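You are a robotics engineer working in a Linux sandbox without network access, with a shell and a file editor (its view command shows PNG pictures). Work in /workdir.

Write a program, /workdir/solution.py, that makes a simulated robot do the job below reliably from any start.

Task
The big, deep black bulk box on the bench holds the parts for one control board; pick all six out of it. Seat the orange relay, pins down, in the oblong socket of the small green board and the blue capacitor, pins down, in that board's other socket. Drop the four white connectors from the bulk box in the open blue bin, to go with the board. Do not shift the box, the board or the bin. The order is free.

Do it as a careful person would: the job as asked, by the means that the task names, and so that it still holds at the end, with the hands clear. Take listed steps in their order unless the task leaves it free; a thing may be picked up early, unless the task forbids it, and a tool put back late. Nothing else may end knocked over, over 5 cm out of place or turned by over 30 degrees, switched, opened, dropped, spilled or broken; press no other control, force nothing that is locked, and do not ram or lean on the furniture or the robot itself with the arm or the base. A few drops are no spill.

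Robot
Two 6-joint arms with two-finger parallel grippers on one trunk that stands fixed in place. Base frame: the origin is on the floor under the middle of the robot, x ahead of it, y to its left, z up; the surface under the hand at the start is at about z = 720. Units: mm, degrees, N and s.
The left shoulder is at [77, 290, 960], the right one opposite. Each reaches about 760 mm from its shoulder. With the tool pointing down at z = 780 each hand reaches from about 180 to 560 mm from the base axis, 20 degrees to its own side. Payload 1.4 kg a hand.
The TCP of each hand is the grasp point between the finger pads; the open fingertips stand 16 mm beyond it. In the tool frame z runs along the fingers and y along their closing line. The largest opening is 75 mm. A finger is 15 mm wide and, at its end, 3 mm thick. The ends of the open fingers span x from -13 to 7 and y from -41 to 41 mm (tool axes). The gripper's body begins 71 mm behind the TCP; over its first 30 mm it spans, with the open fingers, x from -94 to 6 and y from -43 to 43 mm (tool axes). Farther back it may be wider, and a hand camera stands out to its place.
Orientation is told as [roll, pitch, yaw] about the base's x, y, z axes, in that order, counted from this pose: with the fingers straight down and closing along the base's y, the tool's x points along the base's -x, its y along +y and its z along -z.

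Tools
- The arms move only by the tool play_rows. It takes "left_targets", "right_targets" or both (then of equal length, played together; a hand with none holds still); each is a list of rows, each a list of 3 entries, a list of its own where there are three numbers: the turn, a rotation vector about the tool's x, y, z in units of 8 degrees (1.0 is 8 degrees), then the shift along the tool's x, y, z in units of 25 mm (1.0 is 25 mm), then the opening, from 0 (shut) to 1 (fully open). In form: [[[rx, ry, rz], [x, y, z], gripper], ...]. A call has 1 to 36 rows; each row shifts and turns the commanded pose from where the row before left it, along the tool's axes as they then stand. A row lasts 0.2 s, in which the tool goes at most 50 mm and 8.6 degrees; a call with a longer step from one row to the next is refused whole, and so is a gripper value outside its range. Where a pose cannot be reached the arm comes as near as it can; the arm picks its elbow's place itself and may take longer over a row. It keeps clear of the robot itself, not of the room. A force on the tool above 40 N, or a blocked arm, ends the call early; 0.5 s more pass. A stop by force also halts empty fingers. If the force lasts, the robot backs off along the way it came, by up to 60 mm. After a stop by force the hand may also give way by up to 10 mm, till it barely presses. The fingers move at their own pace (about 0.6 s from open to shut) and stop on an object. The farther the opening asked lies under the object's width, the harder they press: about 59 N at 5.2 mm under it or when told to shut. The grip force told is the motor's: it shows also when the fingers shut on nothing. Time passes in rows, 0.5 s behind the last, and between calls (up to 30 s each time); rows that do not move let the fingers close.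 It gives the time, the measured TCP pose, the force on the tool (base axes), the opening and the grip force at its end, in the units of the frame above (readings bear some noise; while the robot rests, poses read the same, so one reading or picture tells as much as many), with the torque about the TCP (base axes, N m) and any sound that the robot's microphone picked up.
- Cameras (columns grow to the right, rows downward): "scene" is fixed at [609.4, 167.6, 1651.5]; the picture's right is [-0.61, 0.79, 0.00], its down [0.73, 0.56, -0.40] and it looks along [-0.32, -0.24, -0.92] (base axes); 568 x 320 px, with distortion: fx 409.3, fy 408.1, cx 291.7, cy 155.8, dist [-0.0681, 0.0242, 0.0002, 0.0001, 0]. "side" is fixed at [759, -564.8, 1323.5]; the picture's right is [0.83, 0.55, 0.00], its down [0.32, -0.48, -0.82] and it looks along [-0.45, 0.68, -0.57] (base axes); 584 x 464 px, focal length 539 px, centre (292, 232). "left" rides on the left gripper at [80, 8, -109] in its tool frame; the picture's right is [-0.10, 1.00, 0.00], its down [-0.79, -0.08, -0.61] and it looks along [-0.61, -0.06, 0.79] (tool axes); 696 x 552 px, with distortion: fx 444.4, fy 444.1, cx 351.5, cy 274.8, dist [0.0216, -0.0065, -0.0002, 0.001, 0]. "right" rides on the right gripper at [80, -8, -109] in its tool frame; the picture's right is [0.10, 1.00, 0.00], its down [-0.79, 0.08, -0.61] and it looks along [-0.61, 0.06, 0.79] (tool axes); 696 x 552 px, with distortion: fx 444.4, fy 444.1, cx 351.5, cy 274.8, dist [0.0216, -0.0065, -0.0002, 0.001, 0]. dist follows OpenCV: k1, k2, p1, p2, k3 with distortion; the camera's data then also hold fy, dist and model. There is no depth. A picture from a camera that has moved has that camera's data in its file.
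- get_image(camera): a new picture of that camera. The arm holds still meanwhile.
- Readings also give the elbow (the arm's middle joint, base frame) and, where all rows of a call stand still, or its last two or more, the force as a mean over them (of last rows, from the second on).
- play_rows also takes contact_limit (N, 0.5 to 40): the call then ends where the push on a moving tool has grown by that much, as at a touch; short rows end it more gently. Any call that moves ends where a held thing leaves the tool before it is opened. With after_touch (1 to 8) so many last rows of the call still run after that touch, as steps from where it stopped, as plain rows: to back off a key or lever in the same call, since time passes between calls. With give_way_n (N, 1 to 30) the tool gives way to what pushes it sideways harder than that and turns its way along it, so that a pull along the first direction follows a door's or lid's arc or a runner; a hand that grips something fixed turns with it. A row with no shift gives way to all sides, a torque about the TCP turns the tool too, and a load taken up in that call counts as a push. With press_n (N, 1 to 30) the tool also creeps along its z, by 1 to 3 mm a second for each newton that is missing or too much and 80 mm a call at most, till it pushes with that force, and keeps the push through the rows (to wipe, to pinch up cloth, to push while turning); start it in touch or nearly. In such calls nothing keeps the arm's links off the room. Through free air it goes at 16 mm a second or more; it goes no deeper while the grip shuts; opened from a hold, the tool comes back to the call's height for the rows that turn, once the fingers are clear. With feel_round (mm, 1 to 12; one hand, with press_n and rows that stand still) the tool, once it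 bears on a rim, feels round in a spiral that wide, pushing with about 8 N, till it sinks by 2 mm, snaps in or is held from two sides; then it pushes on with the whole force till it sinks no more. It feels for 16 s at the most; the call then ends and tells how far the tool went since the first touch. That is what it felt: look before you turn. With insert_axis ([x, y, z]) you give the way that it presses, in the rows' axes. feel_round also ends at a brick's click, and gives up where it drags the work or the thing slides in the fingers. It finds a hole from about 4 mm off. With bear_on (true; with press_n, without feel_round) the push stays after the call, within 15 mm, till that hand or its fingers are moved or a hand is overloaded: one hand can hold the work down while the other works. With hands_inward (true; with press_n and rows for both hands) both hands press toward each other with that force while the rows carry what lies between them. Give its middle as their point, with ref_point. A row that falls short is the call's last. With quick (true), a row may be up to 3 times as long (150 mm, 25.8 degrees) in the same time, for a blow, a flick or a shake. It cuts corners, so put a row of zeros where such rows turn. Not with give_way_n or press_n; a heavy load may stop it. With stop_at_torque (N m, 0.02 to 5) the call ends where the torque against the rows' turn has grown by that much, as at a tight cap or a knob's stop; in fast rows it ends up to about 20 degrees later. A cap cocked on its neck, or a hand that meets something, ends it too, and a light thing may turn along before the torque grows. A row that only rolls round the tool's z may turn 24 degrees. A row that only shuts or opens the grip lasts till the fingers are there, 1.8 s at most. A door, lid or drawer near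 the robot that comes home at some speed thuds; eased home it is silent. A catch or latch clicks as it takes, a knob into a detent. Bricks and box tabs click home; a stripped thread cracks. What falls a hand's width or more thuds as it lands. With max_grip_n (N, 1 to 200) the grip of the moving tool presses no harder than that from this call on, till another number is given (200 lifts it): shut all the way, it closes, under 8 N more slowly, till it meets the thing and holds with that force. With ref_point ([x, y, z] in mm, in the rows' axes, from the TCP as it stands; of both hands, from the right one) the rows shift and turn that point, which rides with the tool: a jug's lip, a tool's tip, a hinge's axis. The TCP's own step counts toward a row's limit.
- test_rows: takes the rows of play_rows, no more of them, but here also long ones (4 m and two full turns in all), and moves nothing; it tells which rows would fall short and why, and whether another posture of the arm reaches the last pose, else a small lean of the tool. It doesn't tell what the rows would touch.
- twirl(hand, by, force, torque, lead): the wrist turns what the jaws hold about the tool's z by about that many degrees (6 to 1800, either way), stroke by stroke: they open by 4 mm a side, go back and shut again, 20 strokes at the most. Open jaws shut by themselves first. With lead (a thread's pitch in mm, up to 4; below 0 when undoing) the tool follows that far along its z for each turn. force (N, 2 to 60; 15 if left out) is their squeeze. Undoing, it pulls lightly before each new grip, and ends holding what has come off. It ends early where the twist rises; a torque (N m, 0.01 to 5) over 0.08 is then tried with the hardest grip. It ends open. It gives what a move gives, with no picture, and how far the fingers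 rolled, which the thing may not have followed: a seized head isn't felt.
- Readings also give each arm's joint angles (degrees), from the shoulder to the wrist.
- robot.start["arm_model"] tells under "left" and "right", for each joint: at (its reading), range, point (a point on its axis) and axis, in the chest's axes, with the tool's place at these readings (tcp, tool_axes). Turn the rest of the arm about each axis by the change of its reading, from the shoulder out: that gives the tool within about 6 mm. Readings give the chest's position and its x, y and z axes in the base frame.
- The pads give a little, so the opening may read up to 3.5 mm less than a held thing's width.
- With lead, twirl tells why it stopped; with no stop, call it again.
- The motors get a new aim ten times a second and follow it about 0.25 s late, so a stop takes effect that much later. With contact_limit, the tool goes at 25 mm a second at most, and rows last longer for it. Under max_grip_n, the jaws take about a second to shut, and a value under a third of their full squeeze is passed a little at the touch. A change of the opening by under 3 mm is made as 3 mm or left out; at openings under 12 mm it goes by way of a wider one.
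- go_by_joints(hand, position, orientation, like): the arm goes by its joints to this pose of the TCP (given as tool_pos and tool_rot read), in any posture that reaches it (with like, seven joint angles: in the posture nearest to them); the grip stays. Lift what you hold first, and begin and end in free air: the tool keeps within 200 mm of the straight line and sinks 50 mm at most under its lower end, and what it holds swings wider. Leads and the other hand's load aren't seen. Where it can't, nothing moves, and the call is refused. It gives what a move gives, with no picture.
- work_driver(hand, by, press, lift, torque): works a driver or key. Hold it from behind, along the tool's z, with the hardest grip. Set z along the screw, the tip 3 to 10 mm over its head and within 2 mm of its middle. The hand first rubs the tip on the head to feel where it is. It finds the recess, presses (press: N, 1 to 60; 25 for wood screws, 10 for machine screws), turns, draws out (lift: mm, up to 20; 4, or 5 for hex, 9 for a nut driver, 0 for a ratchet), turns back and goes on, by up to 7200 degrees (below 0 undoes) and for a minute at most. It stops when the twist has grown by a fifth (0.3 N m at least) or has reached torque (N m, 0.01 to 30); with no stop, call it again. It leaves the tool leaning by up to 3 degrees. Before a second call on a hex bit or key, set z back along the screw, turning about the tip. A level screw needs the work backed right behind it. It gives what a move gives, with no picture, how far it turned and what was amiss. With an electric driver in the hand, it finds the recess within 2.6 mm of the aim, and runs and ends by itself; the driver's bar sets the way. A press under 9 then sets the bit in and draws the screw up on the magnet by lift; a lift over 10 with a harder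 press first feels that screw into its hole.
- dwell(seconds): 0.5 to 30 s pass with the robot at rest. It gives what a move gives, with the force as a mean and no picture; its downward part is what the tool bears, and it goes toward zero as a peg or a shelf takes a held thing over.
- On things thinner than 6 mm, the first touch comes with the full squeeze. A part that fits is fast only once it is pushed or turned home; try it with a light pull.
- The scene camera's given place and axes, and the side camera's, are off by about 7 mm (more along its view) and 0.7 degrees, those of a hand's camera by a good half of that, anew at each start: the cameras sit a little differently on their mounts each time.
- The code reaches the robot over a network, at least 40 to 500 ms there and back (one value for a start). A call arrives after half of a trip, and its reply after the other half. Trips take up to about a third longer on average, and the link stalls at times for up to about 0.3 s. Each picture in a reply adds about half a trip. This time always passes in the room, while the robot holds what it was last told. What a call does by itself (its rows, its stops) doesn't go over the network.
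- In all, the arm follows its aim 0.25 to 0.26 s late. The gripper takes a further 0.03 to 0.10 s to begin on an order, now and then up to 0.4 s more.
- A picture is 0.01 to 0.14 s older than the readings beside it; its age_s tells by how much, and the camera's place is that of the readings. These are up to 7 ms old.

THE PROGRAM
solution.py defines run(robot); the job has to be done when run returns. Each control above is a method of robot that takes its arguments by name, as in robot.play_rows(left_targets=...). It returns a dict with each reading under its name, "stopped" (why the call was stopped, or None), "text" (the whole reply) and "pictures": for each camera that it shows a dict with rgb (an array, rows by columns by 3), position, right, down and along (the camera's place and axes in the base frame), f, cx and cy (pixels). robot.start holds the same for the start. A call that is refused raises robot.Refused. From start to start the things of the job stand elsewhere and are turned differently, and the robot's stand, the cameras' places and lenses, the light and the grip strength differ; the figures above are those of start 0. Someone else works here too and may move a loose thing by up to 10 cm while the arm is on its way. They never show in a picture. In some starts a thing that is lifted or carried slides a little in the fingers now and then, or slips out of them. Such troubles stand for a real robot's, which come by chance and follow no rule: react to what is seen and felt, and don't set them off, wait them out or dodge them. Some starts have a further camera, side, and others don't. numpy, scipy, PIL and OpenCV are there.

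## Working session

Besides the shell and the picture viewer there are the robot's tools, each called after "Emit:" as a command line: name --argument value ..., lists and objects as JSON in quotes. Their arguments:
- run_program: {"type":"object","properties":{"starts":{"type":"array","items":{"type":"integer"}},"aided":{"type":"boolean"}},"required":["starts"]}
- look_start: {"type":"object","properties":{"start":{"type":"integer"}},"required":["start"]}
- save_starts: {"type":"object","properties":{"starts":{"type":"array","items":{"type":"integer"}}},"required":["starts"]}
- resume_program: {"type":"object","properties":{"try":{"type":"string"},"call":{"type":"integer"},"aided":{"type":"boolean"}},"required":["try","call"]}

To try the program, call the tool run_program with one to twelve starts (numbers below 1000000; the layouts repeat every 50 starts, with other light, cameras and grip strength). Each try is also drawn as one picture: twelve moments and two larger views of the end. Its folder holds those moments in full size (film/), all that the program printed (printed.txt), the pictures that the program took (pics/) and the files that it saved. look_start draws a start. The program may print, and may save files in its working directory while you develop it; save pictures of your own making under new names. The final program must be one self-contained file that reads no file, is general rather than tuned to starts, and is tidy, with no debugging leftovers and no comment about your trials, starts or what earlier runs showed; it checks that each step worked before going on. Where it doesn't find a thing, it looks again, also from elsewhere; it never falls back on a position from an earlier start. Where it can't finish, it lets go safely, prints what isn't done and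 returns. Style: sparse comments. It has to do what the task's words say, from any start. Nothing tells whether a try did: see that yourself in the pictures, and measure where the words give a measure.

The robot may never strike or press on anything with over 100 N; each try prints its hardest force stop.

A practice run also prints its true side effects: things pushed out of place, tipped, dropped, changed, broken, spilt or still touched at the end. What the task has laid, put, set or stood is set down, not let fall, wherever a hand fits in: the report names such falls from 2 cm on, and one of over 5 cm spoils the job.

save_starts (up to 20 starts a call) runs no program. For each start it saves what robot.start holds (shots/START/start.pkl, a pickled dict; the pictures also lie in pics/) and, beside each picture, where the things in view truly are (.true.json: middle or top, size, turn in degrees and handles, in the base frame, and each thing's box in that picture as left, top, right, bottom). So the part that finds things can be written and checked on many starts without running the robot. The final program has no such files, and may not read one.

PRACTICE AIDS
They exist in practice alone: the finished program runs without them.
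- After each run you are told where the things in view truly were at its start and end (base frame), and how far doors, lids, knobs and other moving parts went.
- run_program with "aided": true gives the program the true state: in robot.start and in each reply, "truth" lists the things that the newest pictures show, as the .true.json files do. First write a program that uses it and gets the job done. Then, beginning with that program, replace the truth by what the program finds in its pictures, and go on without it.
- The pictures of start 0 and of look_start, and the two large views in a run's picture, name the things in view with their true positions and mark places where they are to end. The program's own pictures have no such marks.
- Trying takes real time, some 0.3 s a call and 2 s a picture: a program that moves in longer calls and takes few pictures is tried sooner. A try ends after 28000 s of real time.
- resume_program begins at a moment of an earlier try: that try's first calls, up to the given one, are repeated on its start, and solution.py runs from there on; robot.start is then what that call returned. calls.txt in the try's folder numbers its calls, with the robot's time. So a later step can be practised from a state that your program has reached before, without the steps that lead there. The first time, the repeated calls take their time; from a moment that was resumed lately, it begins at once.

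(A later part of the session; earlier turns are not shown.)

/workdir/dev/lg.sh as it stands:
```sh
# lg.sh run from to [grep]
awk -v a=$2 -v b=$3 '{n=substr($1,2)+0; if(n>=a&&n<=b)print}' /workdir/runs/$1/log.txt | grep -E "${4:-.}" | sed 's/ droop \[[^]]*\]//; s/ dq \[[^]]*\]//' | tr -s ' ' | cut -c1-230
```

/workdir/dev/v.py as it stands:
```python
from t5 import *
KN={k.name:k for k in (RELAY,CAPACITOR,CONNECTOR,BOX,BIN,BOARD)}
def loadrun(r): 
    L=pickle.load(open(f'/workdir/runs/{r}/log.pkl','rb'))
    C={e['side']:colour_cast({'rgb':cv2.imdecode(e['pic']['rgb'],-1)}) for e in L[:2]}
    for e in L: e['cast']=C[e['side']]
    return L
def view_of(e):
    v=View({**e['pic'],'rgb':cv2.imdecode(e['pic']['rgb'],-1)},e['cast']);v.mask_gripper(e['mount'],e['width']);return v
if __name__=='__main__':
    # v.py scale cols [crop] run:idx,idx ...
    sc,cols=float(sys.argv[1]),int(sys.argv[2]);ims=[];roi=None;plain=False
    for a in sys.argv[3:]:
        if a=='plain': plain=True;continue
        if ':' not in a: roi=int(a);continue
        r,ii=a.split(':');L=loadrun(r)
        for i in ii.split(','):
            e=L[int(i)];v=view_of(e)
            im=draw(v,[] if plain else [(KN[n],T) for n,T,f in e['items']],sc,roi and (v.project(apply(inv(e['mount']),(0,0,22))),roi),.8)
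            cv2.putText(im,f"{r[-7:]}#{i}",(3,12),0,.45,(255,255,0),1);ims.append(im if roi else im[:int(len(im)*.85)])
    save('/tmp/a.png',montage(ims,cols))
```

View /tmp/a.png

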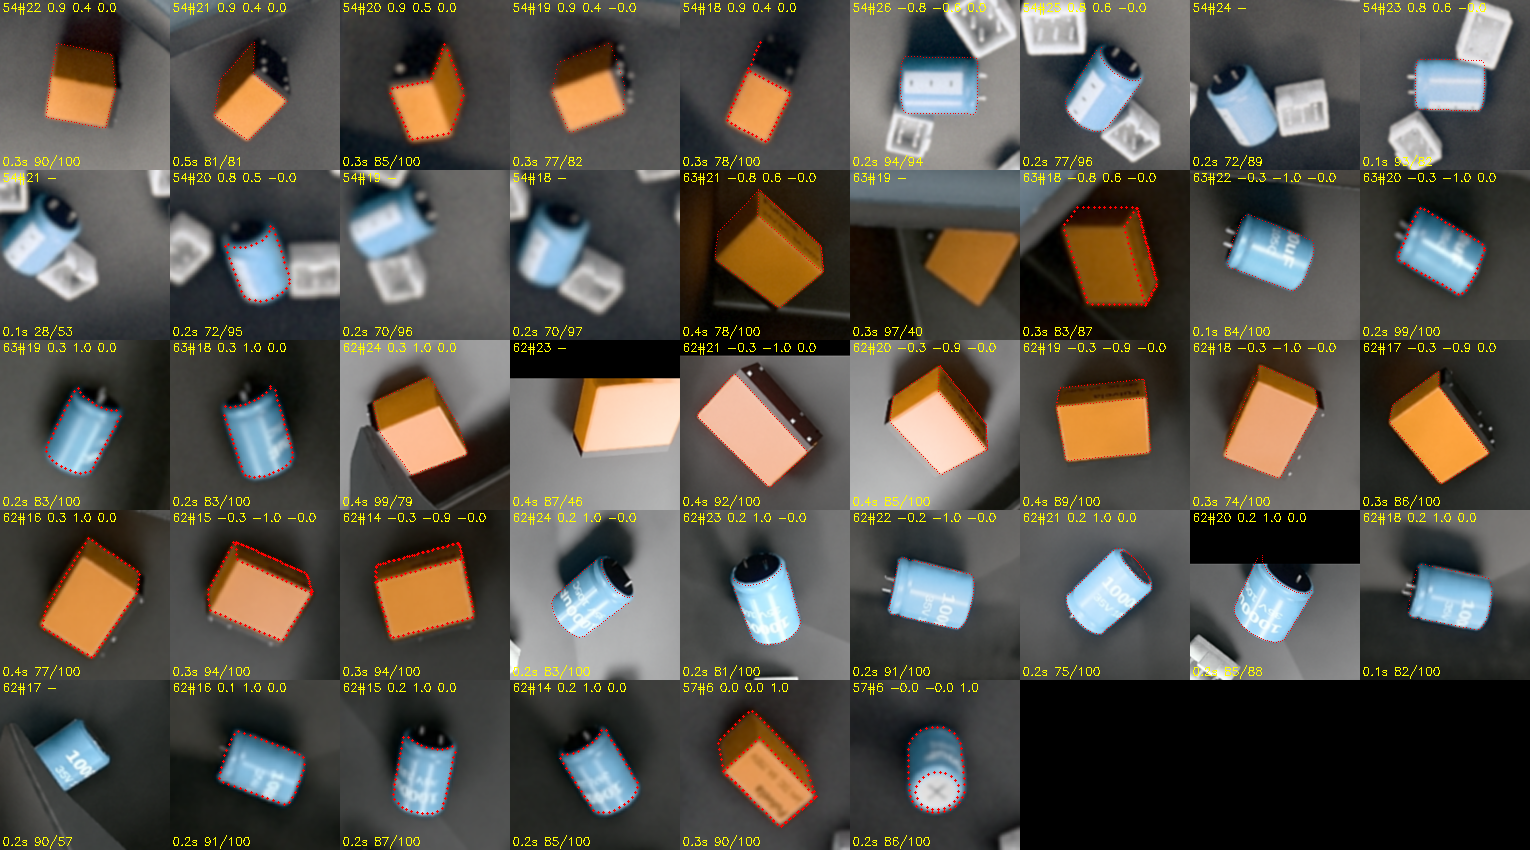

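Emit:
run_program --starts '[2,6,8,14,18,21,3,5,13,16]'

```text
start 2: the program ran to its end; ended at 373 s after 213 calls; force stops 0; side effects: none; picture: runs/019_start2/film.png
truly, at the start (base frame, mm): orange relay middle [360.0, 55.0, 736.0], turned -90.0 degrees; green board relay socket top [439.0, -152.0, 728.0], turned 144.0 degrees; blue capacitor middle [420.0, 55.0, 738.0], turned -90.0 degrees; green board capacitor socket top [391.0, -117.0, 728.0], turned 144.0 degrees; white connector middle [420.0, 150.0, 732.0], turned -70.0 degrees; blue parts bin middle [595.0, -40.0, 745.0], turned -90.0 degrees; white connector middle [425.0, 110.0, 732.0], turned -20.0 degrees; white connector middle [365.0, 150.0, 732.0], turned -90.0 degrees; white connector middle [360.0, 110.0, 732.0], turned -45.0 degrees; black bulk box middle [380.0, 110.0, 762.0], turned 0.0 degrees; green control board middle [418.0, -122.0, 727.0], turned 144.0 degrees; parts scale tare button middle [554.0, 235.0, 739.0], slid to -0.0 (shut 0.0, open 2.0); board brush middle [560.0, 130.0, 736.0], turned 0.0 degrees; job card middle [400.0, 450.0, 720.0], turned -90.0 degrees; flux remover spray button middle [670.0, 135.0, 862.0], slid to -0.0 (shut 0.0, open 3.0); sponge middle [580.0, -210.0, 736.0]
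truly, at the end (base frame, mm): orange relay middle [439.0, -151.0, 740.0], turned 144.0 degrees; green board relay socket top [440.0, -152.0, 728.0], turned 145.0 degrees; blue capacitor middle [389.0, -117.0, 742.0], turned -48.0 degrees; green board capacitor socket top [391.0, -117.0, 728.0], turned 145.0 degrees; white connector middle [626.0, -37.0, 732.0], turned 77.0 degrees; blue parts bin middle [595.0, -40.0, 745.0], turned -90.0 degrees; white connector middle [592.0, -26.0, 731.0], turned 105.0 degrees; white connector middle [586.0, -100.0, 732.0], turned -42.0 degrees; white connector middle [587.0, -49.0, 732.0], turned 59.0 degrees; job card middle [400.0, 450.0, 720.0], turned -90.0 degrees; blue wiping cloth middle [482.0, -592.0, 801.0], its own corners [[359.0, -466.0, 801.0], [355.0, -705.0, 802.0], [596.0, -712.0, 801.0], [601.0, -473.0, 801.0]], 100% lying open; parts scale tare button middle [554.0, 235.0, 739.0], slid to -0.0 (shut 0.0, open 2.0); black bulk box middle [380.0, 109.0, 762.0], turned 0.0 degrees; green control board middle [418.0, -122.0, 727.0], turned 145.0 degrees; blue ink pad middle [400.0, 600.0, 726.0], turned -90.0 degrees; sponge middle [580.0, -210.0, 736.0]
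truly, parts that move: parts scale tare button slides from 0 (shut) to 2 (open) mm: -0 at the start, -0 to -0 on the way, -0 at the end; flux remover spray button slides from 0 (shut) to 3 (open) mm: -0 at the start, -0 to -0 on the way, -0 at the end; print button slides from 0 (shut) to 3 (open) mm: -0 at the start, -0 to -0 on the way, -0 at the end; label printer switch turns from 0 (shut) to 60 (open) degrees: 0 at the start, 0 to 0 on the way, 0 at the end; top cabinet drawer slides from 0 (shut) to 420 (open) mm: 0 at the start, 0 to 0 on the way, 0 at the end
[8] right capacitor cost 0.7
[12] Setback: the capacitor is not where it was
[16] right capacitor cost 1.8
[42] right relay cost 0.5
[72] SLID 0.6773366688387896 0.8757234413973494 [-2.6  1.2  4.4  2.1 -2.0  1.1]
[78] right connector cost 4.5
[100] right connector cost 4.8
[122] right connector cost 6.8
[146] right connector no plan
[152] left connector cost 0.5
[183] right connector cost 6.3
[212] review 0 4 2
[213] real 709 cpu 39 sim 373 pics 86

start 6: the program ran to its end; ended at 620 s after 282 calls; force stops 0; side effects: none; picture: runs/019_start6/film.png
truly, at the start (base frame, mm): orange relay middle [410.0, 55.0, 736.0], turned -90.0 degrees; green board relay socket top [475.0, -136.0, 728.0], turned 177.0 degrees; blue capacitor middle [470.0, 55.0, 738.0], turned -90.0 degrees; green board capacitor socket top [415.0, -133.0, 728.0], turned 177.0 degrees; white connector middle [470.0, 150.0, 732.0], turned -70.0 degrees; blue parts bin middle [645.0, -40.0, 745.0], turned -90.0 degrees; white connector middle [475.0, 110.0, 732.0], turned -20.0 degrees; white connector middle [415.0, 150.0, 732.0], turned -90.0 degrees; white connector middle [410.0, 110.0, 732.0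], turned -45.0 degrees; green control board middle [441.0, -122.0, 727.0], turned 177.0 degrees; black bulk box middle [430.0, 110.0, 762.0], turned 0.0 degrees; parts scale tare button middle [604.0, 235.0, 739.0], slid to -0.0 (shut 0.0, open 2.0); job card middle [450.0, 450.0, 720.0], turned -90.0 degrees; board brush middle [610.0, 130.0, 736.0], turned 0.0 degrees; sponge middle [630.0, -210.0, 736.0]; flux remover spray button middle [720.0, 135.0, 862.0], slid to -0.0 (shut 0.0, open 3.0)
truly, at the end (base frame, mm): orange relay middle [474.0, -134.0, 740.0], turned 177.0 degrees; green board relay socket top [475.0, -135.0, 728.0], turned 177.0 degrees; blue capacitor middle [416.0, -132.0, 742.0], turned 68.0 degrees; green board capacitor socket top [415.0, -132.0, 728.0], turned 177.0 degrees; white connector middle [664.0, -29.0, 732.0], turned 70.0 degrees; blue parts bin middle [645.0, -40.0, 745.0], turned -90.0 degrees; white connector middle [644.0, -100.0, 732.0], turned 152.0 degrees; white connector middle [628.0, -62.0, 733.0], turned 118.0 degrees; white connector middle [695.0, -66.0, 731.0], turned -128.0 degrees; job card middle [450.0, 450.0, 720.0], turned -90.0 degrees; black bulk box middle [430.0, 110.0, 762.0], turned 0.0 degrees; green control board middle [441.0, -122.0, 727.0], turned 177.0 degrees; blue wiping cloth middle [532.0, -592.0, 801.0], its own corners [[410.0, -466.0, 801.0], [405.0, -705.0, 802.0], [647.0, -712.0, 801.0], [651.0, -473.0, 801.0]], 100% lying open; blue ink pad middle [450.0, 600.0, 726.0], turned -90.0 degrees; parts scale tare button middle [604.0, 235.0, 739.0], slid to -0.0 (shut 0.0, open 2.0); sponge middle [630.0, -210.0, 736.0]
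truly, parts that move: parts scale tare button slides from 0 (shut) to 2 (open) mm: -0 at the start, -0 to -0 on the way, -0 at the end; flux remover spray button slides from 0 (shut) to 3 (open) mm: -0 at the start, -0 to -0 on the way, -0 at the end; print button slides from 0 (shut) to 3 (open) mm: -0 at the start, -0 to -0 on the way, -0 at the end; label printer switch turns from 0 (shut) to 60 (open) degrees: 0 at the start, 0 to 0 on the way, 0 at the end
[8] right capacitor cost 1.4
[12] Setback: the capacitor is not where it was
[14] right capacitor no plan
[17] left capacitor cost 10.0
[21] Setback: the capacitor is not where it was
[26] right capacitor cost 9.8
[30] Setback: the capacitor is not where it was
[32] right capacitor no plan up -1.0
[35] left capacitor cost 12.0
[39] Setback: the capacitor is not where it was
[44] right capacitor cost 8.4
[82] right relay cost 0.5
[115] SLID 0.6934252592057469 0.9100288724754643 [-3.7  0.9  4.5  1.7 -2.2  1.2]
[121] right connector cost 9.0
[143] right connector cost 9.4
[170] right connector no plan
[174] left connector cost 2.5
[200] right connector cost 6.3
[222] right connector no plan
[226] left connector cost 2.5
[252] right connector cost 4.9
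[281] review 0 4 2
[282] real 1028 cpu 51 sim 620 pics 111

start 8: the program ran to its end; ended at 737 s after 403 calls; force stops 0; side effects: none; picture: runs/019_start8/film.png
truly, at the start (base frame, mm): orange relay middle [360.0, 105.0, 736.0], turned -90.0 degrees; green board relay socket top [393.0, -209.0, 728.0], turned 96.0 degrees; blue capacitor middle [420.0, 105.0, 738.0], turned -90.0 degrees; green board capacitor socket top [386.0, -150.0, 728.0], turned 96.0 degrees; white connector middle [420.0, 200.0, 732.0], turned -70.0 degrees; blue parts bin middle [595.0, 10.0, 745.0], turned -90.0 degrees; white connector middle [425.0, 160.0, 732.0], turned -20.0 degrees; white connector middle [365.0, 200.0, 732.0], turned -90.0 degrees; white connector middle [360.0, 160.0, 732.0], turned -45.0 degrees; black bulk box middle [380.0, 160.0, 762.0], turned 0.0 degrees; green control board middle [401.0, -173.0, 727.0], turned 96.0 degrees; parts scale tare button middle [554.0, 285.0, 739.0], slid to -0.0 (shut 0.0, open 2.0); board brush middle [560.0, 180.0, 736.0], turned 0.0 degrees; flux remover spray button middle [670.0, 185.0, 862.0], slid to -0.0 (shut 0.0, open 3.0); flux remover can middle [670.0, 185.0, 785.0], turned -90.0 degrees; sponge middle [580.0, -160.0, 736.0]
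truly, at the end (base frame, mm): orange relay middle [390.0, -210.0, 737.0], turned -83.0 degrees; green board relay socket top [392.0, -210.0, 725.0], turned 96.0 degrees; blue capacitor middle [384.0, -151.0, 742.0], turned -152.0 degrees; green board capacitor socket top [386.0, -150.0, 728.0], turned 96.0 degrees; white connector middle [568.0, 3.0, 732.0], turned -49.0 degrees; blue parts bin middle [595.0, 10.0, 745.0], turned -90.0 degrees; white connector middle [562.0, -68.0, 731.0], turned 147.0 degrees; white connector middle [623.0, -2.0, 731.0], turned -129.0 degrees; white connector middle [603.0, -52.0, 732.0], turned 59.0 degrees; blue wiping cloth middle [482.0, -542.0, 801.0], its own corners [[359.0, -416.0, 801.0], [355.0, -655.0, 802.0], [596.0, -662.0, 801.0], [601.0, -423.0, 801.0]], 100% lying open; job card middle [400.0, 500.0, 720.0], turned -90.0 degrees; black bulk box middle [380.0, 160.0, 762.0], turned 0.0 degrees; green control board middle [400.0, -173.0, 727.0], turned 96.0 degrees; parts scale tare button middle [554.0, 285.0, 739.0], slid to -0.0 (shut 0.0, open 2.0); board brush middle [560.0, 180.0, 736.0], turned 0.0 degrees; top cabinet drawer middle [474.0, -540.0, 670.0], slid to 0.0 (shut 0.0, open 420.0)
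truly, parts that move: parts scale tare button slides from 0 (shut) to 2 (open) mm: -0 at the start, -0 to -0 on the way, -0 at the end; flux remover spray button slides from 0 (shut) to 3 (open) mm: -0 at the start, -0 to -0 on the way, -0 at the end; top cabinet drawer slides from 0 (shut) to 420 (open) mm: 0 at the start, 0 to 0 on the way, 0 at the end; print button slides from 0 (shut) to 3 (open) mm: -0 at the start, -0 to -0 on the way, -0 at the end; label printer switch turns from 0 (shut) to 60 (open) degrees: 0 at the start, 0 to 0 on the way, 0 at the end
[8] right capacitor cost 2.7
[46] right relay cost 1.2
[82] right connector cost 9.1
[103] right connector cost 10.3
[126] right connector no plan
[132] left connector cost 2.9
[158] right connector no plan
[161] left connector cost 4.5
[187] right connector no plan
[190] left connector cost 4.4
[216] right connector no plan
[219] left connector cost 4.4
[244] right connector no plan
[247] left connector cost 4.4
[288] right connector no plan
[291] left connector cost 4.4
[316] right connector no plan
[319] left connector cost 4.4
[345] right connector cost 5.1
[372] right connector cost 7.7
[402] review 0 3 2
[403] real 1303 cpu 61 sim 737 pics 159

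start 14: the program ran to its end; ended at 424 s after 246 calls; force stops 0; side effects: none; picture: runs/019_start14/film.png
truly, at the start (base frame, mm): orange relay middle [410.0, 55.0, 736.0], turned -90.0 degrees; green board relay socket top [411.0, -263.0, 728.0], turned 105.0 degrees; blue capacitor middle [470.0, 55.0, 738.0], turned -90.0 degrees; green board capacitor socket top [396.0, -205.0, 728.0], turned 105.0 degrees; white connector middle [470.0, 150.0, 732.0], turned -70.0 degrees; blue parts bin middle [645.0, -40.0, 745.0], turned -90.0 degrees; white connector middle [475.0, 110.0, 732.0], turned -20.0 degrees; white connector middle [415.0, 150.0, 732.0], turned -90.0 degrees; white connector middle [410.0, 110.0, 732.0], turned -45.0 degrees; black bulk box middle [430.0, 110.0, 762.0], turned 0.0 degrees; green control board middle [414.0, -226.0, 727.0], turned 105.0 degrees; board brush middle [610.0, 130.0, 736.0], turned 0.0 degrees; parts scale tare button middle [604.0, 235.0, 739.0], slid to -0.0 (shut 0.0, open 2.0); sponge middle [630.0, -210.0, 736.0]; flux remover spray button middle [720.0, 135.0, 862.0], slid to -0.0 (shut 0.0, open 3.0); job card middle [450.0, 450.0, 720.0], turned -90.0 degrees
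truly, at the end (base frame, mm): orange relay middle [411.0, -264.0, 737.0], turned -75.0 degrees; green board relay socket top [411.0, -263.0, 725.0], turned 105.0 degrees; blue capacitor middle [394.0, -206.0, 742.0], turned 16.0 degrees; green board capacitor socket top [395.0, -205.0, 728.0], turned 105.0 degrees; white connector middle [676.0, -109.0, 731.0], turned -173.0 degrees; blue parts bin middle [645.0, -40.0, 745.0], turned -90.0 degrees; white connector middle [642.0, -45.0, 731.0], turned -82.0 degrees; white connector middle [634.0, -68.0, 732.0], turned 115.0 degrees; white connector middle [661.0, -60.0, 731.0], turned -17.0 degrees; green control board middle [413.0, -226.0, 727.0], turned 105.0 degrees; job card middle [450.0, 450.0, 720.0], turned -90.0 degrees; black bulk box middle [430.0, 110.0, 762.0], turned 0.0 degrees; blue wiping cloth middle [532.0, -592.0, 801.0], its own corners [[409.0, -466.0, 801.0], [405.0, -705.0, 802.0], [646.0, -712.0, 801.0], [651.0, -473.0, 801.0]], 100% lying open; blue ink pad middle [450.0, 600.0, 726.0], turned -90.0 degrees; parts scale tare button middle [604.0, 235.0, 739.0], slid to -0.0 (shut 0.0, open 2.0); sponge middle [630.0, -210.0, 736.0]
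truly, parts that move: parts scale tare button slides from 0 (shut) to 2 (open) mm: -0 at the start, -0 to -0 on the way, -0 at the end; flux remover spray button slides from 0 (shut) to 3 (open) mm: -0 at the start, -0 to -0 on the way, -0 at the end; top cabinet drawer slides from 0 (shut) to 420 (open) mm: 0 at the start, 0 to 0 on the way, 0 at the end; print button slides from 0 (shut) to 3 (open) mm: -0 at the start, -0 to -0 on the way, -0 at the end; label printer switch turns from 0 (shut) to 60 (open) degrees: 0 at the start, 0 to 0 on the way, 0 at the end
[8] right capacitor cost 2.0
[12] Setback: the capacitor is not where it was
[14] right capacitor cost 4.8
[78] right relay cost 0.7
[114] right connector cost 9.0
[141] right connector cost 10.0
[164] right connector cost 9.8
[187] right connector no plan
[191] left connector cost 2.7
[217] right connector cost 6.7
[245] review 0 4 2
[246] real 872 cpu 44 sim 424 pics 99

start 18: the program ran to its end; ended at 1024 s after 567 calls; force stops 0; side effects: none; picture: runs/019_start18/film.png
truly, at the start (base frame, mm): orange relay middle [410.0, 105.0, 736.0], turned -90.0 degrees; green board relay socket top [419.0, -172.0, 728.0], turned -155.0 degrees; blue capacitor middle [470.0, 105.0, 738.0], turned -90.0 degrees; green board capacitor socket top [364.0, -198.0, 728.0], turned -155.0 degrees; white connector middle [470.0, 200.0, 732.0], turned -70.0 degrees; blue parts bin middle [645.0, 10.0, 745.0], turned -90.0 degrees; white connector middle [475.0, 160.0, 732.0], turned -20.0 degrees; white connector middle [415.0, 200.0, 732.0], turned -90.0 degrees; white connector middle [410.0, 160.0, 732.0], turned -45.0 degrees; black bulk box middle [430.0, 160.0, 762.0],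 turned 0.0 degrees; green control board middle [382.0, -176.0, 727.0], turned -155.0 degrees; parts scale tare button middle [604.0, 285.0, 739.0], slid to -0.0 (shut 0.0, open 2.0); board brush middle [610.0, 180.0, 736.0], turned 0.0 degrees; job card middle [450.0, 500.0, 720.0], turned -90.0 degrees; flux remover spray button middle [720.0, 185.0, 862.0], slid to -0.0 (shut 0.0, open 3.0); flux remover can middle [720.0, 185.0, 785.0], turned -90.0 degrees
truly, at the end (base frame, mm): orange relay middle [427.0, -168.0, 740.0], turned -153.0 degrees; green board relay socket top [427.0, -168.0, 728.0], turned -153.0 degrees; blue capacitor middle [372.0, -196.0, 742.0], turned 104.0 degrees; green board capacitor socket top [373.0, -196.0, 728.0], turned -153.0 degrees; white connector middle [670.0, 0.0, 732.0], turned 74.0 degrees; blue parts bin middle [645.0, 10.0, 745.0], turned -90.0 degrees; white connector middle [381.0, 92.0, 732.0], turned 139.0 degrees; white connector middle [606.0, -23.0, 731.0], turned -41.0 degrees; white connector middle [643.0, -35.0, 732.0], turned 111.0 degrees; green control board middle [390.0, -174.0, 727.0], turned -153.0 degrees; black bulk box middle [430.0, 160.0, 762.0], turned 0.0 degrees; job card middle [450.0, 500.0, 720.0], turned -90.0 degrees; blue wiping cloth middle [532.0, -542.0, 801.0], its own corners [[410.0, -416.0, 801.0], [405.0, -655.0, 802.0], [647.0, -662.0, 801.0], [651.0, -423.0, 801.0]], 100% lying open; parts scale tare button middle [604.0, 285.0, 739.0], slid to -0.0 (shut 0.0, open 2.0); board brush middle [610.0, 180.0, 736.0], turned 0.0 degrees; top cabinet drawer middle [524.0, -540.0, 670.0], slid to 0.0 (shut 0.0, open 420.0)
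truly, parts that move: parts scale tare button slides from 0 (shut) to 2 (open) mm: -0 at the start, -0 to -0 on the way, -0 at the end; flux remover spray button slides from 0 (shut) to 3 (open) mm: -0 at the start, -0 to -0 on the way, -0 at the end; top cabinet drawer slides from 0 (shut) to 420 (open) mm: 0 at the start, 0 to 0 on the way, 0 at the end; print button slides from 0 (shut) to 3 (open) mm: -0 at the start, -0 to -0 on the way, -0 at the end; label printer switch turns from 0 (shut) to 60 (open) degrees: 0 at the start, 0 to 0 on the way, 0 at the end
[8] right relay cost 5.0
[19] SLID 0.8255193648358439 0.9492009297371334 [-4.3  0.6  5.1  1.7 -0.1  0.9]
[26] SLID 0.1864774357865972 0.8820141326841141 [ 3.6 -1.1 -5.7 -1.1  2.0 -0.4]
[29] SLID 0.3855992026648754 0.8645650506187688 [ 0.1  0.0 -0.1  0.1  0.0  0.2]
[33] SLID 0.3410793591709438 0.8769101338753119 [-0.0 -0.0  0.0  0.1 -0.1  0.0]
[57] SLID 0.315266410438759 0.8823069387240048 [ 0.0 -0.0 -0.0  0.2 -0.1  0.0]
[100] right capacitor cost 5.0
[120] SLID 0.7382502820756023 0.966478671936809 [ 0.2 -0.5  2.0 -2.8  0.9 -0.5]
[149] right connector no plan
[154] left connector cost 4.7
[185] right connector no plan
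[188] left connector cost 6.3
[213] right connector cost 14.0
[235] right connector cost 10.2
[258] right connector no plan
[262] left connector cost 4.6
[288] right connector no plan
[291] left connector cost 6.1
[317] right connector no plan
[320] left connector cost 6.0
[345] right connector cost 17.6
[370] Setback: the fingers miss the connector
[372] right connector cost 18.0
[410] right connector no plan
[413] left connector cost 6.0
[421] Setback: the connector is not where it was
[434] right connector no plan
[437] left connector cost 7.5
[481] Setback: no connector is to be found
[488] review 0 3 2
[507] Setback: no connector is to be found
[514] review 1 3 2
[514] right connector no plan
[517] left connector cost 6.1
[559] Setback: no connector is to be found
[566] review 1 3 2
[567] Not done: 1 connector is not in place.
[567] real 1867 cpu 92 sim 1024 pics 239

start 21: the program ran to its end; ended at 462 s after 216 calls; force stops 0; side effects: none; picture: runs/019_start21/film.png
truly, at the start (base frame, mm): orange relay middle [410.0, 55.0, 736.0], turned -90.0 degrees; green board relay socket top [496.0, -223.0, 728.0], turned -155.0 degrees; blue capacitor middle [470.0, 55.0, 738.0], turned -90.0 degrees; green board capacitor socket top [442.0, -249.0, 728.0], turned -155.0 degrees; white connector middle [470.0, 150.0, 732.0], turned -70.0 degrees; blue parts bin middle [645.0, -40.0, 745.0], turned -90.0 degrees; white connector middle [475.0, 110.0, 732.0], turned -20.0 degrees; white connector middle [415.0, 150.0, 732.0], turned -90.0 degrees; white connector middle [410.0, 110.0, 732.0], turned -45.0 degrees; green control board middle [459.0, -227.0, 727.0], turned -155.0 degrees; black bulk box middle [430.0, 110.0, 762.0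], turned 0.0 degrees; sponge middle [630.0, -210.0, 736.0]; parts scale tare button middle [604.0, 235.0, 739.0], slid to -0.0 (shut 0.0, open 2.0); board brush middle [610.0, 130.0, 736.0], turned 0.0 degrees; job card middle [450.0, 450.0, 720.0], turned -90.0 degrees
truly, at the end (base frame, mm): orange relay middle [502.0, -221.0, 740.0], turned -154.0 degrees; green board relay socket top [500.0, -221.0, 728.0], turned -154.0 degrees; blue capacitor middle [446.0, -247.0, 742.0], turned -126.0 degrees; green board capacitor socket top [446.0, -247.0, 728.0], turned -154.0 degrees; white connector middle [610.0, -95.0, 731.0], turned 113.0 degrees; blue parts bin middle [645.0, -40.0, 745.0], turned -90.0 degrees; white connector middle [676.0, -60.0, 731.0], turned -125.0 degrees; white connector middle [647.0, -57.0, 731.0], turned 132.0 degrees; white connector middle [667.0, -84.0, 732.0], turned 34.0 degrees; job card middle [450.0, 450.0, 720.0], turned -90.0 degrees; green control board middle [463.0, -225.0, 727.0], turned -154.0 degrees; black bulk box middle [430.0, 110.0, 762.0], turned 0.0 degrees; blue wiping cloth middle [532.0, -592.0, 801.0], its own corners [[410.0, -466.0, 801.0], [405.0, -705.0, 802.0], [647.0, -712.0, 801.0], [651.0, -473.0, 801.0]], 100% lying open; parts scale tare button middle [604.0, 235.0, 739.0], slid to -0.0 (shut 0.0, open 2.0); sponge middle [630.0, -210.0, 736.0]; board brush middle [610.0, 130.0, 736.0], turned 0.0 degrees
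truly, parts that move: parts scale tare button slides from 0 (shut) to 2 (open) mm: -0 at the start, -0 to -0 on the way, -0 at the end; top cabinet drawer slides from 0 (shut) to 420 (open) mm: 0 at the start, 0 to 0 on the way, 0 at the end; flux remover spray button slides from 0 (shut) to 3 (open) mm: -0 at the start, -0 to -0 on the way, -0 at the end; print button slides from 0 (shut) to 3 (open) mm: -0 at the start, -0 to -0 on the way, -0 at the end; label printer switch turns from 0 (shut) to 60 (open) degrees: 0 at the start, 0 to 0 on the way, 0 at the end
[8] right relay cost 0.7
[40] right capacitor cost 1.2
[79] right connector cost 9.0
[100] right connector cost 9.8
[123] right connector cost 9.9
[146] right connector no plan
[150] left connector cost 2.5
[181] right connector cost 6.4
[215] review 0 3 2
[216] real 819 cpu 41 sim 462 pics 86

start 3: the program ran to its end; ended at 557 s after 332 calls; force stops 0; side effects: none; picture: runs/019_start3/film.png
truly, at the start (base frame, mm): orange relay middle [410.0, 55.0, 736.0], turned -90.0 degrees; green board relay socket top [407.0, -194.0, 728.0], turned -114.0 degrees; blue capacitor middle [470.0, 55.0, 738.0], turned -90.0 degrees; green board capacitor socket top [383.0, -249.0, 728.0], turned -114.0 degrees; white connector middle [470.0, 150.0, 732.0], turned -70.0 degrees; blue parts bin middle [645.0, -40.0, 745.0], turned -90.0 degrees; white connector middle [475.0, 110.0, 732.0], turned -20.0 degrees; white connector middle [415.0, 150.0, 732.0], turned -90.0 degrees; white connector middle [410.0, 110.0, 732.0], turned -45.0 degrees; black bulk box middle [430.0, 110.0, 762.0], turned 0.0 degrees; green control board middle [382.0, -221.0, 727.0], turned -114.0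 degrees; board brush middle [610.0, 130.0, 736.0], turned 0.0 degrees; parts scale tare button middle [604.0, 235.0, 739.0], slid to -0.0 (shut 0.0, open 2.0); job card middle [450.0, 450.0, 720.0], turned -90.0 degrees; flux remover spray button middle [720.0, 135.0, 862.0], slid to -0.0 (shut 0.0, open 3.0); sponge middle [630.0, -210.0, 736.0]
truly, at the end (base frame, mm): orange relay middle [408.0, -195.0, 740.0], turned -114.0 degrees; green board relay socket top [408.0, -194.0, 728.0], turned -114.0 degrees; blue capacitor middle [384.0, -248.0, 742.0], turned -124.0 degrees; green board capacitor socket top [383.0, -249.0, 728.0], turned -114.0 degrees; white connector middle [607.0, -75.0, 731.0], turned -20.0 degrees; blue parts bin middle [645.0, -40.0, 745.0], turned -90.0 degrees; white connector middle [682.0, -89.0, 731.0], turned 106.0 degrees; white connector middle [618.0, -48.0, 731.0], turned 8.0 degrees; white connector middle [682.0, -44.0, 731.0], turned -118.0 degrees; green control board middle [382.0, -221.0, 727.0], turned -114.0 degrees; job card middle [450.0, 450.0, 720.0], turned -90.0 degrees; black bulk box middle [430.0, 110.0, 762.0], turned 0.0 degrees; blue wiping cloth middle [532.0, -592.0, 801.0], its own corners [[409.0, -466.0, 801.0], [405.0, -705.0, 802.0], [646.0, -712.0, 801.0], [651.0, -473.0, 801.0]], 100% lying open; parts scale tare button middle [604.0, 235.0, 739.0], slid to -0.0 (shut 0.0, open 2.0); sponge middle [630.0, -210.0, 736.0]; board brush middle [610.0, 130.0, 736.0], turned 0.0 degrees
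truly, parts that move: parts scale tare button slides from 0 (shut) to 2 (open) mm: -0 at the start, -0 to -0 on the way, -0 at the end; flux remover spray button slides from 0 (shut) to 3 (open) mm: -0 at the start, -0 to -0 on the way, -0 at the end; top cabinet drawer slides from 0 (shut) to 420 (open) mm: 0 at the start, 0 to 0 on the way, 0 at the end; print button slides from 0 (shut) to 3 (open) mm: -0 at the start, -0 to -0 on the way, -0 at the end; label printer switch turns from 0 (shut) to 60 (open) degrees: 0 at the start, 0 to 0 on the way, 0 at the end
[8] right relay cost 0.7
[101] right capacitor cost 2.6
[144] right connector cost 9.0
[166] right connector cost 9.7
[189] right connector no plan
[193] left connector cost 2.4
[223] right connector no plan
[226] left connector cost 4.3
[252] right connector cost 6.4
[273] right connector no plan
[277] left connector cost 2.8
[303] right connector cost 6.9
[331] review 0 3 2
[332] real 1114 cpu 49 sim 557 pics 132

start 5: the program ran to its end; ended at 394 s after 233 calls; force stops 0; side effects: none; picture: runs/019_start5/film.png
truly, at the start (base frame, mm): orange relay middle [310.0, 105.0, 736.0], turned -90.0 degrees; green board relay socket top [354.0, -151.0, 728.0], turned -3.0 degrees; blue capacitor middle [370.0, 105.0, 738.0], turned -90.0 degrees; green board capacitor socket top [414.0, -154.0, 728.0], turned -3.0 degrees; white connector middle [370.0, 200.0, 732.0], turned -70.0 degrees; blue parts bin middle [545.0, 10.0, 745.0], turned -90.0 degrees; white connector middle [375.0, 160.0, 732.0], turned -20.0 degrees; white connector middle [315.0, 200.0, 732.0], turned -90.0 degrees; white connector middle [310.0, 160.0, 732.0], turned -45.0 degrees; black bulk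 box middle [330.0, 160.0, 762.0], turned 0.0 degrees; green control board middle [388.0, -165.0, 727.0], turned -3.0 degrees; board brush middle [510.0, 180.0, 736.0], turned 0.0 degrees; sponge middle [530.0, -160.0, 736.0]; flux remover spray button middle [620.0, 185.0, 862.0], slid to -0.0 (shut 0.0, open 3.0); parts scale tare button middle [504.0, 285.0, 739.0], slid to -0.0 (shut 0.0, open 2.0); flux remover can middle [620.0, 185.0, 785.0], turned -90.0 degrees
truly, at the end (base frame, mm): orange relay middle [354.0, -151.0, 740.0], turned -5.0 degrees; green board relay socket top [354.0, -151.0, 728.0], turned -3.0 degrees; blue capacitor middle [414.0, -154.0, 742.0], turned 57.0 degrees; green board capacitor socket top [414.0, -154.0, 728.0], turned -3.0 degrees; white connector middle [544.0, 46.0, 732.0], turned 88.0 degrees; blue parts bin middle [545.0, 10.0, 745.0], turned -90.0 degrees; white connector middle [526.0, -14.0, 738.0], turned -96.0 degrees; white connector middle [551.0, 13.0, 732.0], turned -72.0 degrees; white connector middle [537.0, -30.0, 732.0], turned 52.0 degrees; blue wiping cloth middle [432.0, -542.0, 801.0], its own corners [[309.0, -416.0, 801.0], [305.0, -655.0, 802.0], [546.0, -662.0, 801.0], [551.0, -423.0, 801.0]], 100% lying open; parts scale tare button middle [504.0, 285.0, 739.0], slid to -0.0 (shut 0.0, open 2.0); job card middle [350.0, 500.0, 720.0], turned -90.0 degrees; black bulk box middle [330.0, 160.0, 762.0], turned 0.0 degrees; green control board middle [388.0, -165.0, 727.0], turned -3.0 degrees; board brush middle [510.0, 180.0, 736.0], turned 0.0 degrees; parts scale middle [590.0, 340.0, 729.0], turned -90.0 degrees
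truly, parts that move: flux remover spray button slides from 0 (shut) to 3 (open) mm: -0 at the start, -0 to -0 on the way, -0 at the end; parts scale tare button slides from 0 (shut) to 2 (open) mm: -0 at the start, -0 to -0 on the way, -0 at the end; top cabinet drawer slides from 0 (shut) to 420 (open) mm: 0 at the start, 0 to 0 on the way, 0 at the end; print button slides from 0 (shut) to 3 (open) mm: -0 at the start, -0 to -0 on the way, -0 at the end; label printer switch turns from 0 (shut) to 60 (open) degrees: 0 at the start, 0 to 0 on the way, 0 at the end
[10] right relay cost 0.4
[41] right capacitor cost 0.4
[89] right connector cost 4.0
[111] right connector cost 4.8
[133] right connector cost 8.1
[166] right connector no plan
[178] left connector cost 1.7
[203] right connector cost 2.4
[232] review 0 3 2
[233] real 816 cpu 38 sim 394 pics 94

start 13: the program ran to its end; ended at 329 s after 172 calls; force stops 0; side effects: none; picture: runs/019_start13/film.png
truly, at the start (base frame, mm): orange relay middle [360.0, 5.0, 736.0], turned -90.0 degrees; green board relay socket top [334.0, -152.0, 728.0], turned 2.0 degrees; blue capacitor middle [420.0, 5.0, 738.0], turned -90.0 degrees; green board capacitor socket top [394.0, -150.0, 728.0], turned 2.0 degrees; white connector middle [420.0, 100.0, 732.0], turned -70.0 degrees; blue parts bin middle [595.0, -90.0, 745.0], turned -90.0 degrees; white connector middle [425.0, 60.0, 732.0], turned -20.0 degrees; white connector middle [365.0, 100.0, 732.0], turned -90.0 degrees; white connector middle [360.0, 60.0, 732.0], turned -45.0 degrees; black bulk box middle [380.0, 60.0, 762.0], turned 0.0 degrees; green control board middle [369.0, -163.0, 727.0], turned 2.0 degrees; parts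 scale tare button middle [554.0, 185.0, 739.0], slid to -0.0 (shut 0.0, open 2.0); board brush middle [560.0, 80.0, 736.0], turned 0.0 degrees; sponge middle [580.0, -260.0, 736.0]; job card middle [400.0, 400.0, 720.0], turned -90.0 degrees; flux remover spray button middle [670.0, 85.0, 862.0], slid to -0.0 (shut 0.0, open 3.0)
truly, at the end (base frame, mm): orange relay middle [331.0, -153.0, 740.0], turned -178.0 degrees; green board relay socket top [332.0, -153.0, 728.0], turned 2.0 degrees; blue capacitor middle [391.0, -151.0, 742.0], turned 59.0 degrees; green board capacitor socket top [392.0, -151.0, 728.0], turned 2.0 degrees; white connector middle [577.0, -136.0, 732.0], turned -172.0 degrees; blue parts bin middle [595.0, -90.0, 745.0], turned -90.0 degrees; white connector middle [593.0, -98.0, 731.0], turned -112.0 degrees; white connector middle [625.0, -162.0, 732.0], turned -74.0 degrees; white connector middle [586.0, -155.0, 732.0], turned 54.0 degrees; job card middle [400.0, 400.0, 720.0], turned -90.0 degrees; green control board middle [368.0, -164.0, 727.0], turned 2.0 degrees; blue ink pad middle [400.0, 550.0, 726.0], turned -90.0 degrees; sponge middle [580.0, -260.0, 736.0]; parts scale tare button middle [554.0, 185.0, 739.0], slid to -0.0 (shut 0.0, open 2.0); blue wiping cloth middle [482.0, -642.0, 801.0], its own corners [[359.0, -516.0, 801.0], [355.0, -755.0, 802.0], [596.0, -762.0, 801.0], [601.0, -523.0, 801.0]], 100% lying open; black bulk box middle [380.0, 60.0, 762.0], turned 0.0 degrees
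truly, parts that move: parts scale tare button slides from 0 (shut) to 2 (open) mm: -0 at the start, -0 to -0 on the way, -0 at the end; flux remover spray button slides from 0 (shut) to 3 (open) mm: -0 at the start, -0 to -0 on the way, -0 at the end; print button slides from 0 (shut) to 3 (open) mm: -0 at the start, -0 to -0 on the way, -0 at the end; label printer switch turns from 0 (shut) to 60 (open) degrees: 0 at the start, 0 to 0 on the way, 0 at the end
[8] right capacitor cost 0.2
[37] right relay cost 0.3
[73] right connector cost 3.3
[95] right connector cost 3.0
[118] right connector cost 4.8
[141] right connector cost 8.3
[171] review 0 3 2
[172] real 646 cpu 38 sim 329 pics 70

start 16: the program ran to its end; ended at 553 s after 257 calls; force stops 0; side effects: none; picture: runs/019_start16/film.png
truly, at the start (base frame, mm): orange relay middle [410.0, 55.0, 736.0], turned -90.0 degrees; green board relay socket top [491.0, -119.0, 728.0], turned -108.0 degrees; blue capacitor middle [470.0, 55.0, 738.0], turned -90.0 degrees; green board capacitor socket top [473.0, -176.0, 728.0], turned -108.0 degrees; white connector middle [470.0, 150.0, 732.0], turned -70.0 degrees; blue parts bin middle [645.0, -40.0, 745.0], turned -90.0 degrees; white connector middle [475.0, 110.0, 732.0], turned -20.0 degrees; white connector middle [415.0, 150.0, 732.0], turned -90.0 degrees; white connector middle [410.0, 110.0, 732.0], turned -45.0 degrees; black bulk box middle [430.0, 110.0, 762.0], turned 0.0 degrees; parts scale tare button middle [604.0, 235.0, 739.0], slid to -0.0 (shut 0.0, open 2.0); green control board middle [469.0, -148.0, 727.0], turned -108.0 degrees; board brush middle [610.0, 130.0, 736.0], turned 0.0 degrees; job card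 middle [450.0, 450.0, 720.0], turned -90.0 degrees; flux remover spray button middle [720.0, 135.0, 862.0], slid to -0.0 (shut 0.0, open 3.0); flux remover can middle [720.0, 135.0, 785.0], turned -90.0 degrees
truly, at the end (base frame, mm): orange relay middle [491.0, -118.0, 740.0], turned -108.0 degrees; green board relay socket top [491.0, -119.0, 728.0], turned -108.0 degrees; blue capacitor middle [471.0, -176.0, 742.0], turned -168.0 degrees; green board capacitor socket top [473.0, -176.0, 728.0], turned -108.0 degrees; white connector middle [626.0, -11.0, 733.0], turned 140.0 degrees; blue parts bin middle [645.0, -40.0, 745.0], turned -90.0 degrees; white connector middle [629.0, -108.0, 732.0], turned 73.0 degrees; white connector middle [645.0, -80.0, 733.0], turned -82.0 degrees; white connector middle [658.0, -52.0, 731.0], turned -40.0 degrees; job card middle [450.0, 450.0, 720.0], turned -90.0 degrees; green control board middle [469.0, -148.0, 727.0], turned -108.0 degrees; black bulk box middle [436.0, 114.0, 762.0], turned 0.0 degrees; blue wiping cloth middle [532.0, -592.0, 801.0], its own corners [[409.0, -466.0, 801.0], [405.0, -705.0, 802.0], [646.0, -712.0, 801.0], [651.0, -473.0, 801.0]], 100% lying open; blue ink pad middle [450.0, 600.0, 726.0], turned -90.0 degrees; parts scale tare button middle [604.0, 235.0, 739.0], slid to -0.0 (shut 0.0, open 2.0); sponge middle [630.0, -210.0, 736.0]
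truly, parts that move: parts scale tare button slides from 0 (shut) to 2 (open) mm: -0 at the start, -0 to -0 on the way, -0 at the end; flux remover spray button slides from 0 (shut) to 3 (open) mm: -0 at the start, -0 to -0 on the way, -0 at the end; print button slides from 0 (shut) to 3 (open) mm: -0 at the start, -0 to -0 on the way, -0 at the end; label printer switch turns from 0 (shut) to 60 (open) degrees: 0 at the start, 0 to 0 on the way, 0 at the end
[8] right relay cost 0.6
[37] right capacitor cost 1.2
[69] right connector cost 9.0
[91] right connector cost 9.8
[114] right connector no plan
[118] left connector cost 2.9
[148] right connector no plan
[151] left connector cost 4.9
[177] right connector cost 14.1
[217] right connector cost 7.3
[219] Setback: the connector is not where it was
[220] right connector cost 7.1 up 0.0
[226] Setback: the connector is not where it was
[228] right connector cost 9.1
[256] review 0 4 2
[257] real 931 cpu 47 sim 552 pics 107
```

```bash
cd /workdir/dev; cp -r src src_019; bash lg.sh 019_start6 8 42 'look|Setb|capa' | cut -c1-170; bash lg.sh 019_start2 64 76 'look|SLID|misf' | cut -c1-200
```

```text
[8 23s] right capacitor cost 1.4
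[8 23s] look#3 r [ 347.2 39.7 929.5] box:100/70/3 rel*:100/100/2 cap*:96/100/2 con*:99/100/1 con*:99/100/1 con*:99/100/0 con*:99/100/0
[10 28s] look#4 r [ 460.8 52.5 867.5] rel:98/33/7 cap:99/100/9 con:100/100/2 con:99/100/1 con:86/100/0 con:94/100/1 con*:100/34/0 con*:0/100/0 con*:94/51/0
[12 31s] Setback: the capacitor is not where it was
[12 31s] look#5 r [ 461.8 45.5 807.5] rel:100/100/2 cap:0/100/0 cap*:0/100/0 con:100/56/2 con:100/100/0 con:79/100/2 con:84/100/0 cap*:86/100/0 con*:63/73/0 con*:10/100/0
[14 35s] right capacitor no plan
[14 35s] look#6 r [ 464.5 47.4 862.3] rel:99/54/3 cap:88/100/3 con:100/100/0 con:99/100/1 con:83/100/0 con:95/100/0
[17 44s] left capacitor cost 10.0
[17 44s] look#7 l [ 427.7 142.4 939.5] box:96/39/3 rel*:100/100/1 cap*:84/100/1 con*:99/100/1 con*:93/100/0 con*:88/90/0 con*:99/40/0
[19 50s] look#8 l [ 524.9 114.9 859.4]
[21 53s] Setback: the capacitor is not where it was
[21 53s] look#9 l [ 529.6 114.3 810.6] cap:35/100/6 cap*:35/100/5 cap*:79/100/3 con*:32/60/0
[23 56s] look#10 l [ 532.4 112.7 863.6]
[26 65s] right capacitor cost 9.8
[26 65s] look#11 r [ 424.7 31.4 923.0] con:100/100/2 con:100/100/0 con:98/100/0 con:100/100/0 box:99/34/1 cap*:83/100/0 con*:100/33/0 con*:96/38/0
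[28 71s] look#12 r [ 512.7 122.8 865.3]
[30 74s] Setback: the capacitor is not where it was
[30 74s] look#13 r [ 506.6 114.6 806.9] cap:37/100/9 cap*:37/100/4 cap*:76/100/3
[32 78s] right capacitor no plan up -1.0
[32 78s] look#14 r [ 512.9 118.5 867.2] box:96/38/1
[35 88s] left capacitor cost 12.0
[35 88s] look#15 l [ 416.7 151.0 940.3] rel:100/100/1 con:99/100/1 con:91/100/1 con:90/100/1 box:98/42/2 cap*:84/100/0 con*:100/100/0 con*:96/36/0 con*:100/38/0
[37 93s] look#16 l [ 526.1 114.1 858.7]
[39 96s] Setback: the capacitor is not where it was
[39 96s] look#17 l [ 528.2 113.1 811.2] cap:34/100/15 cap*:35/100/11 cap*:80/100/1 con*:39/61/0
[41 100s] look#18 l [ 532.5 112.6 863.3]
[65 117s] misfit [ 1.2 -1.6 6.8 -0.2 0.0 -0.1]
[65 117s] look#27 r [ 444.8 -149.2 764.1] boa:86/41/14 cap:98/78/2 hold 100/40 w13.9 [-0.7 0.2 17.8] d[ 0.1 -0.0 -0.0 0.0 0.2 -0.0]
[68 122s] misfit [-0.3 0.6 7.7 -0.1 -0.3 -0.3]
[68 122s] look#28 r [ 444.7 -146.5 765.1] boa:84/41/2 cap:98/79/1 hold 100/38 w13.9 [-0.8 0.2 17.8] d[-0.0 0.0 0.0 -0.0 -0.1 -0.0]
[70 124s] misfit [-0.4 1.1 2.4 0.0 -0.2 -0.1]
[70 124s] look#29 r [ 444.8 -146.2 759.9] boa:84/41/5 cap:97/80/1 hold 100/39 w13.9 [-0.8 0.2 17.8] d[-0.0 0.0 0.0 0.1 0.0 -0.0]
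[72 126s] SLID 0.6773366688387896 0.8757234413973494 [-2.6 1.2 4.4 2.1 -2.0 1.1]
[72 126s] misfit [ 3.5 0.3 -4.6 -1.7 -2.1 -1.3]
[72 126s] look#30 r [ 444.0 -146.9 756.5] boa:83/41/5 cap:97/77/1 hold 88/39 w13.9 [-4.1 0.6 21.7] d[-3.7 -0.0 4.0 1.9 -2.0 1.0]
[75 130s] look#31 r [ 446.7 -147.4 787.9] boa:85/47/5 cap:99/58/0 rel:97/77/2
```

```bash
cd /workdir/dev; python3 v.py 1.5 4 125 019_start6:4,5 019_start2:29,30 019_start18:8,9,10,11; bash lg.sh 019_start18 8 40 'look|SLID|misf' | cut -c1-200
```

```text
[8 20s] look#3 r [ 351.7 82.5 910.7] box:96/72/2 rel*:100/100/0 cap*:100/100/0 con*:98/100/1 con*:99/100/0 con*:99/100/0 con*:95/100/0 con*:14/100/0 con*:17/100/0
[10 25s] look#4 r [ 412.3 107.3 867.8] rel:100/57/8 cap:100/46/1 con:100/100/1 con:100/100/1 con:89/100/2 con:94/100/1 box:98/34/0 con*:85/53/0 con*:100/33/0 con*:1/100/0
[12 28s] look#5 r [ 407.5 97.0 806.6] rel:99/100/1 cap:98/100/3 con:100/73/1 con:97/100/0 con:83/98/0 con:92/100/0 con*:53/35/0 con*:60/74/0 con*:2/57/0 con*:3/81/0
[14 30s] look#6 r [ 409.1 99.2 775.4] rel:97/48/21 cap:96/62/34 cap*:97/61/1 con:99/69/28 con:95/84/2 con:86/89/1 con:86/90/1 con*:13/68/0 con*:68/63/0 con*:9/100/0
[16 34s] look#7 r [ 405.5 99.2 751.9]
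[19 38s] SLID 0.8255193648358439 0.9492009297371334 [-4.3 0.6 5.1 1.7 -0.1 0.9]
[19 38s] look#8 r [ 407.8 101.7 770.0] cap:94/34/1 con:100/92/2 con:98/82/0 hold 95/43 w14.0 [-3.2 0.2 20.2] d[-4.4 -0.1 5.1 1.7 -0.1 0.9]
[22 45s] look#9 r [ 410.3 -177.4 862.3] boa:86/22/15 con:100/42/8 box:74/46/4 hold 17/43 w14.0 [-3.2 0.2 20.2] d[ 0.0 0.0 0.0 0.0 -0.0 0.0]
[24 48s] misfit [-2.1 -0.1 34.9 0.2 0.3 0.2]
[24 48s] look#10 r [ 406.6 -177.9 792.4] boa:85/46/7 hold 22/43 w14.0 [-3.2 0.2 20.2] d[ 0.0 0.0 0.0 0.0 -0.0 0.0]
[26 50s] SLID 0.1864774357865972 0.8820141326841141 [ 3.6 -1.1 -5.7 -1.1 2.0 -0.4]
[26 50s] misfit [-7.3 -0.7 19.5 1.1 2.1 1.0]
[26 50s] look#11 r [ 408.3 -176.2 773.5] boa:85/51/9 hold 81/43 w14.0 [ 1.1 -0.5 14.6] d[ 4.7 -0.5 -5.8 -1.1 2.0 -0.4]
[29 55s] SLID 0.3855992026648754 0.8645650506187688 [ 0.1 0.0 -0.1 0.1 0.0 0.2]
[29 55s] misfit [ 0.7 -0.5 8.9 -0.0 0.0 -0.1]
[29 55s] look#12 r [ 414.5 -172.2 762.7] boa:83/50/2 hold 79/43 w14.0 [ 1.1 -0.5 14.5] d[ 0.1 -0.0 -0.1 0.1 0.0 0.2]
[31 58s] misfit [ 0.4 0.2 7.1 -0.0 -0.3 -0.0]
[31 58s] look#13 r [ 413.8 -171.8 760.8] boa:81/51/1 hold 77/43 w14.0 [ 1.1 -0.5 14.5] d[ 0.0 0.0 0.0 -0.0 -0.0 -0.0]
[33 60s] SLID 0.3410793591709438 0.8769101338753119 [-0.0 -0.0 0.0 0.1 -0.1 0.0]
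[33 60s] misfit [ 2.1 0.3 6.0 -0.2 -1.1 -0.1]
[33 60s] look#14 r [ 415.0 -170.9 759.3] boa:81/50/12 hold 79/43 w14.0 [ 1.1 -0.5 14.5] d[-0.0 -0.1 0.0 0.1 -0.1 0.0]
[35 62s] misfit [ 3.3 -0.1 38.1 -0.2 -0.4 -0.1]
[35 62s] look#15 r [ 417.1 -170.2 791.5] boa:85/34/3 hold 78/43 w14.0 [ 1.1 -0.5 14.5] d[ 0.0 0.0 0.0 0.0 -0.0 0.0]
[37 65s] misfit [-3.4 1.4 15.2 0.2 0.4 0.1]
[37 65s] look#16 r [ 410.7 -172.0 768.8] boa:80/49/7 hold 75/43 w14.0 [ 1.1 -0.5 14.5] d[ 0.0 0.0 0.0 0.0 -0.0 0.0]
[39 67s] misfit [-0.5 -0.8 6.7 0.3 -0.1 -0.0]
[39 67s] look#17 r [ 414.3 -172.5 760.3] boa:83/51/6 hold 81/43 w14.0 [ 1.1 -0.5 14.5] d[ 0.0 0.0 0.0 0.0 -0.0 0.0]
```

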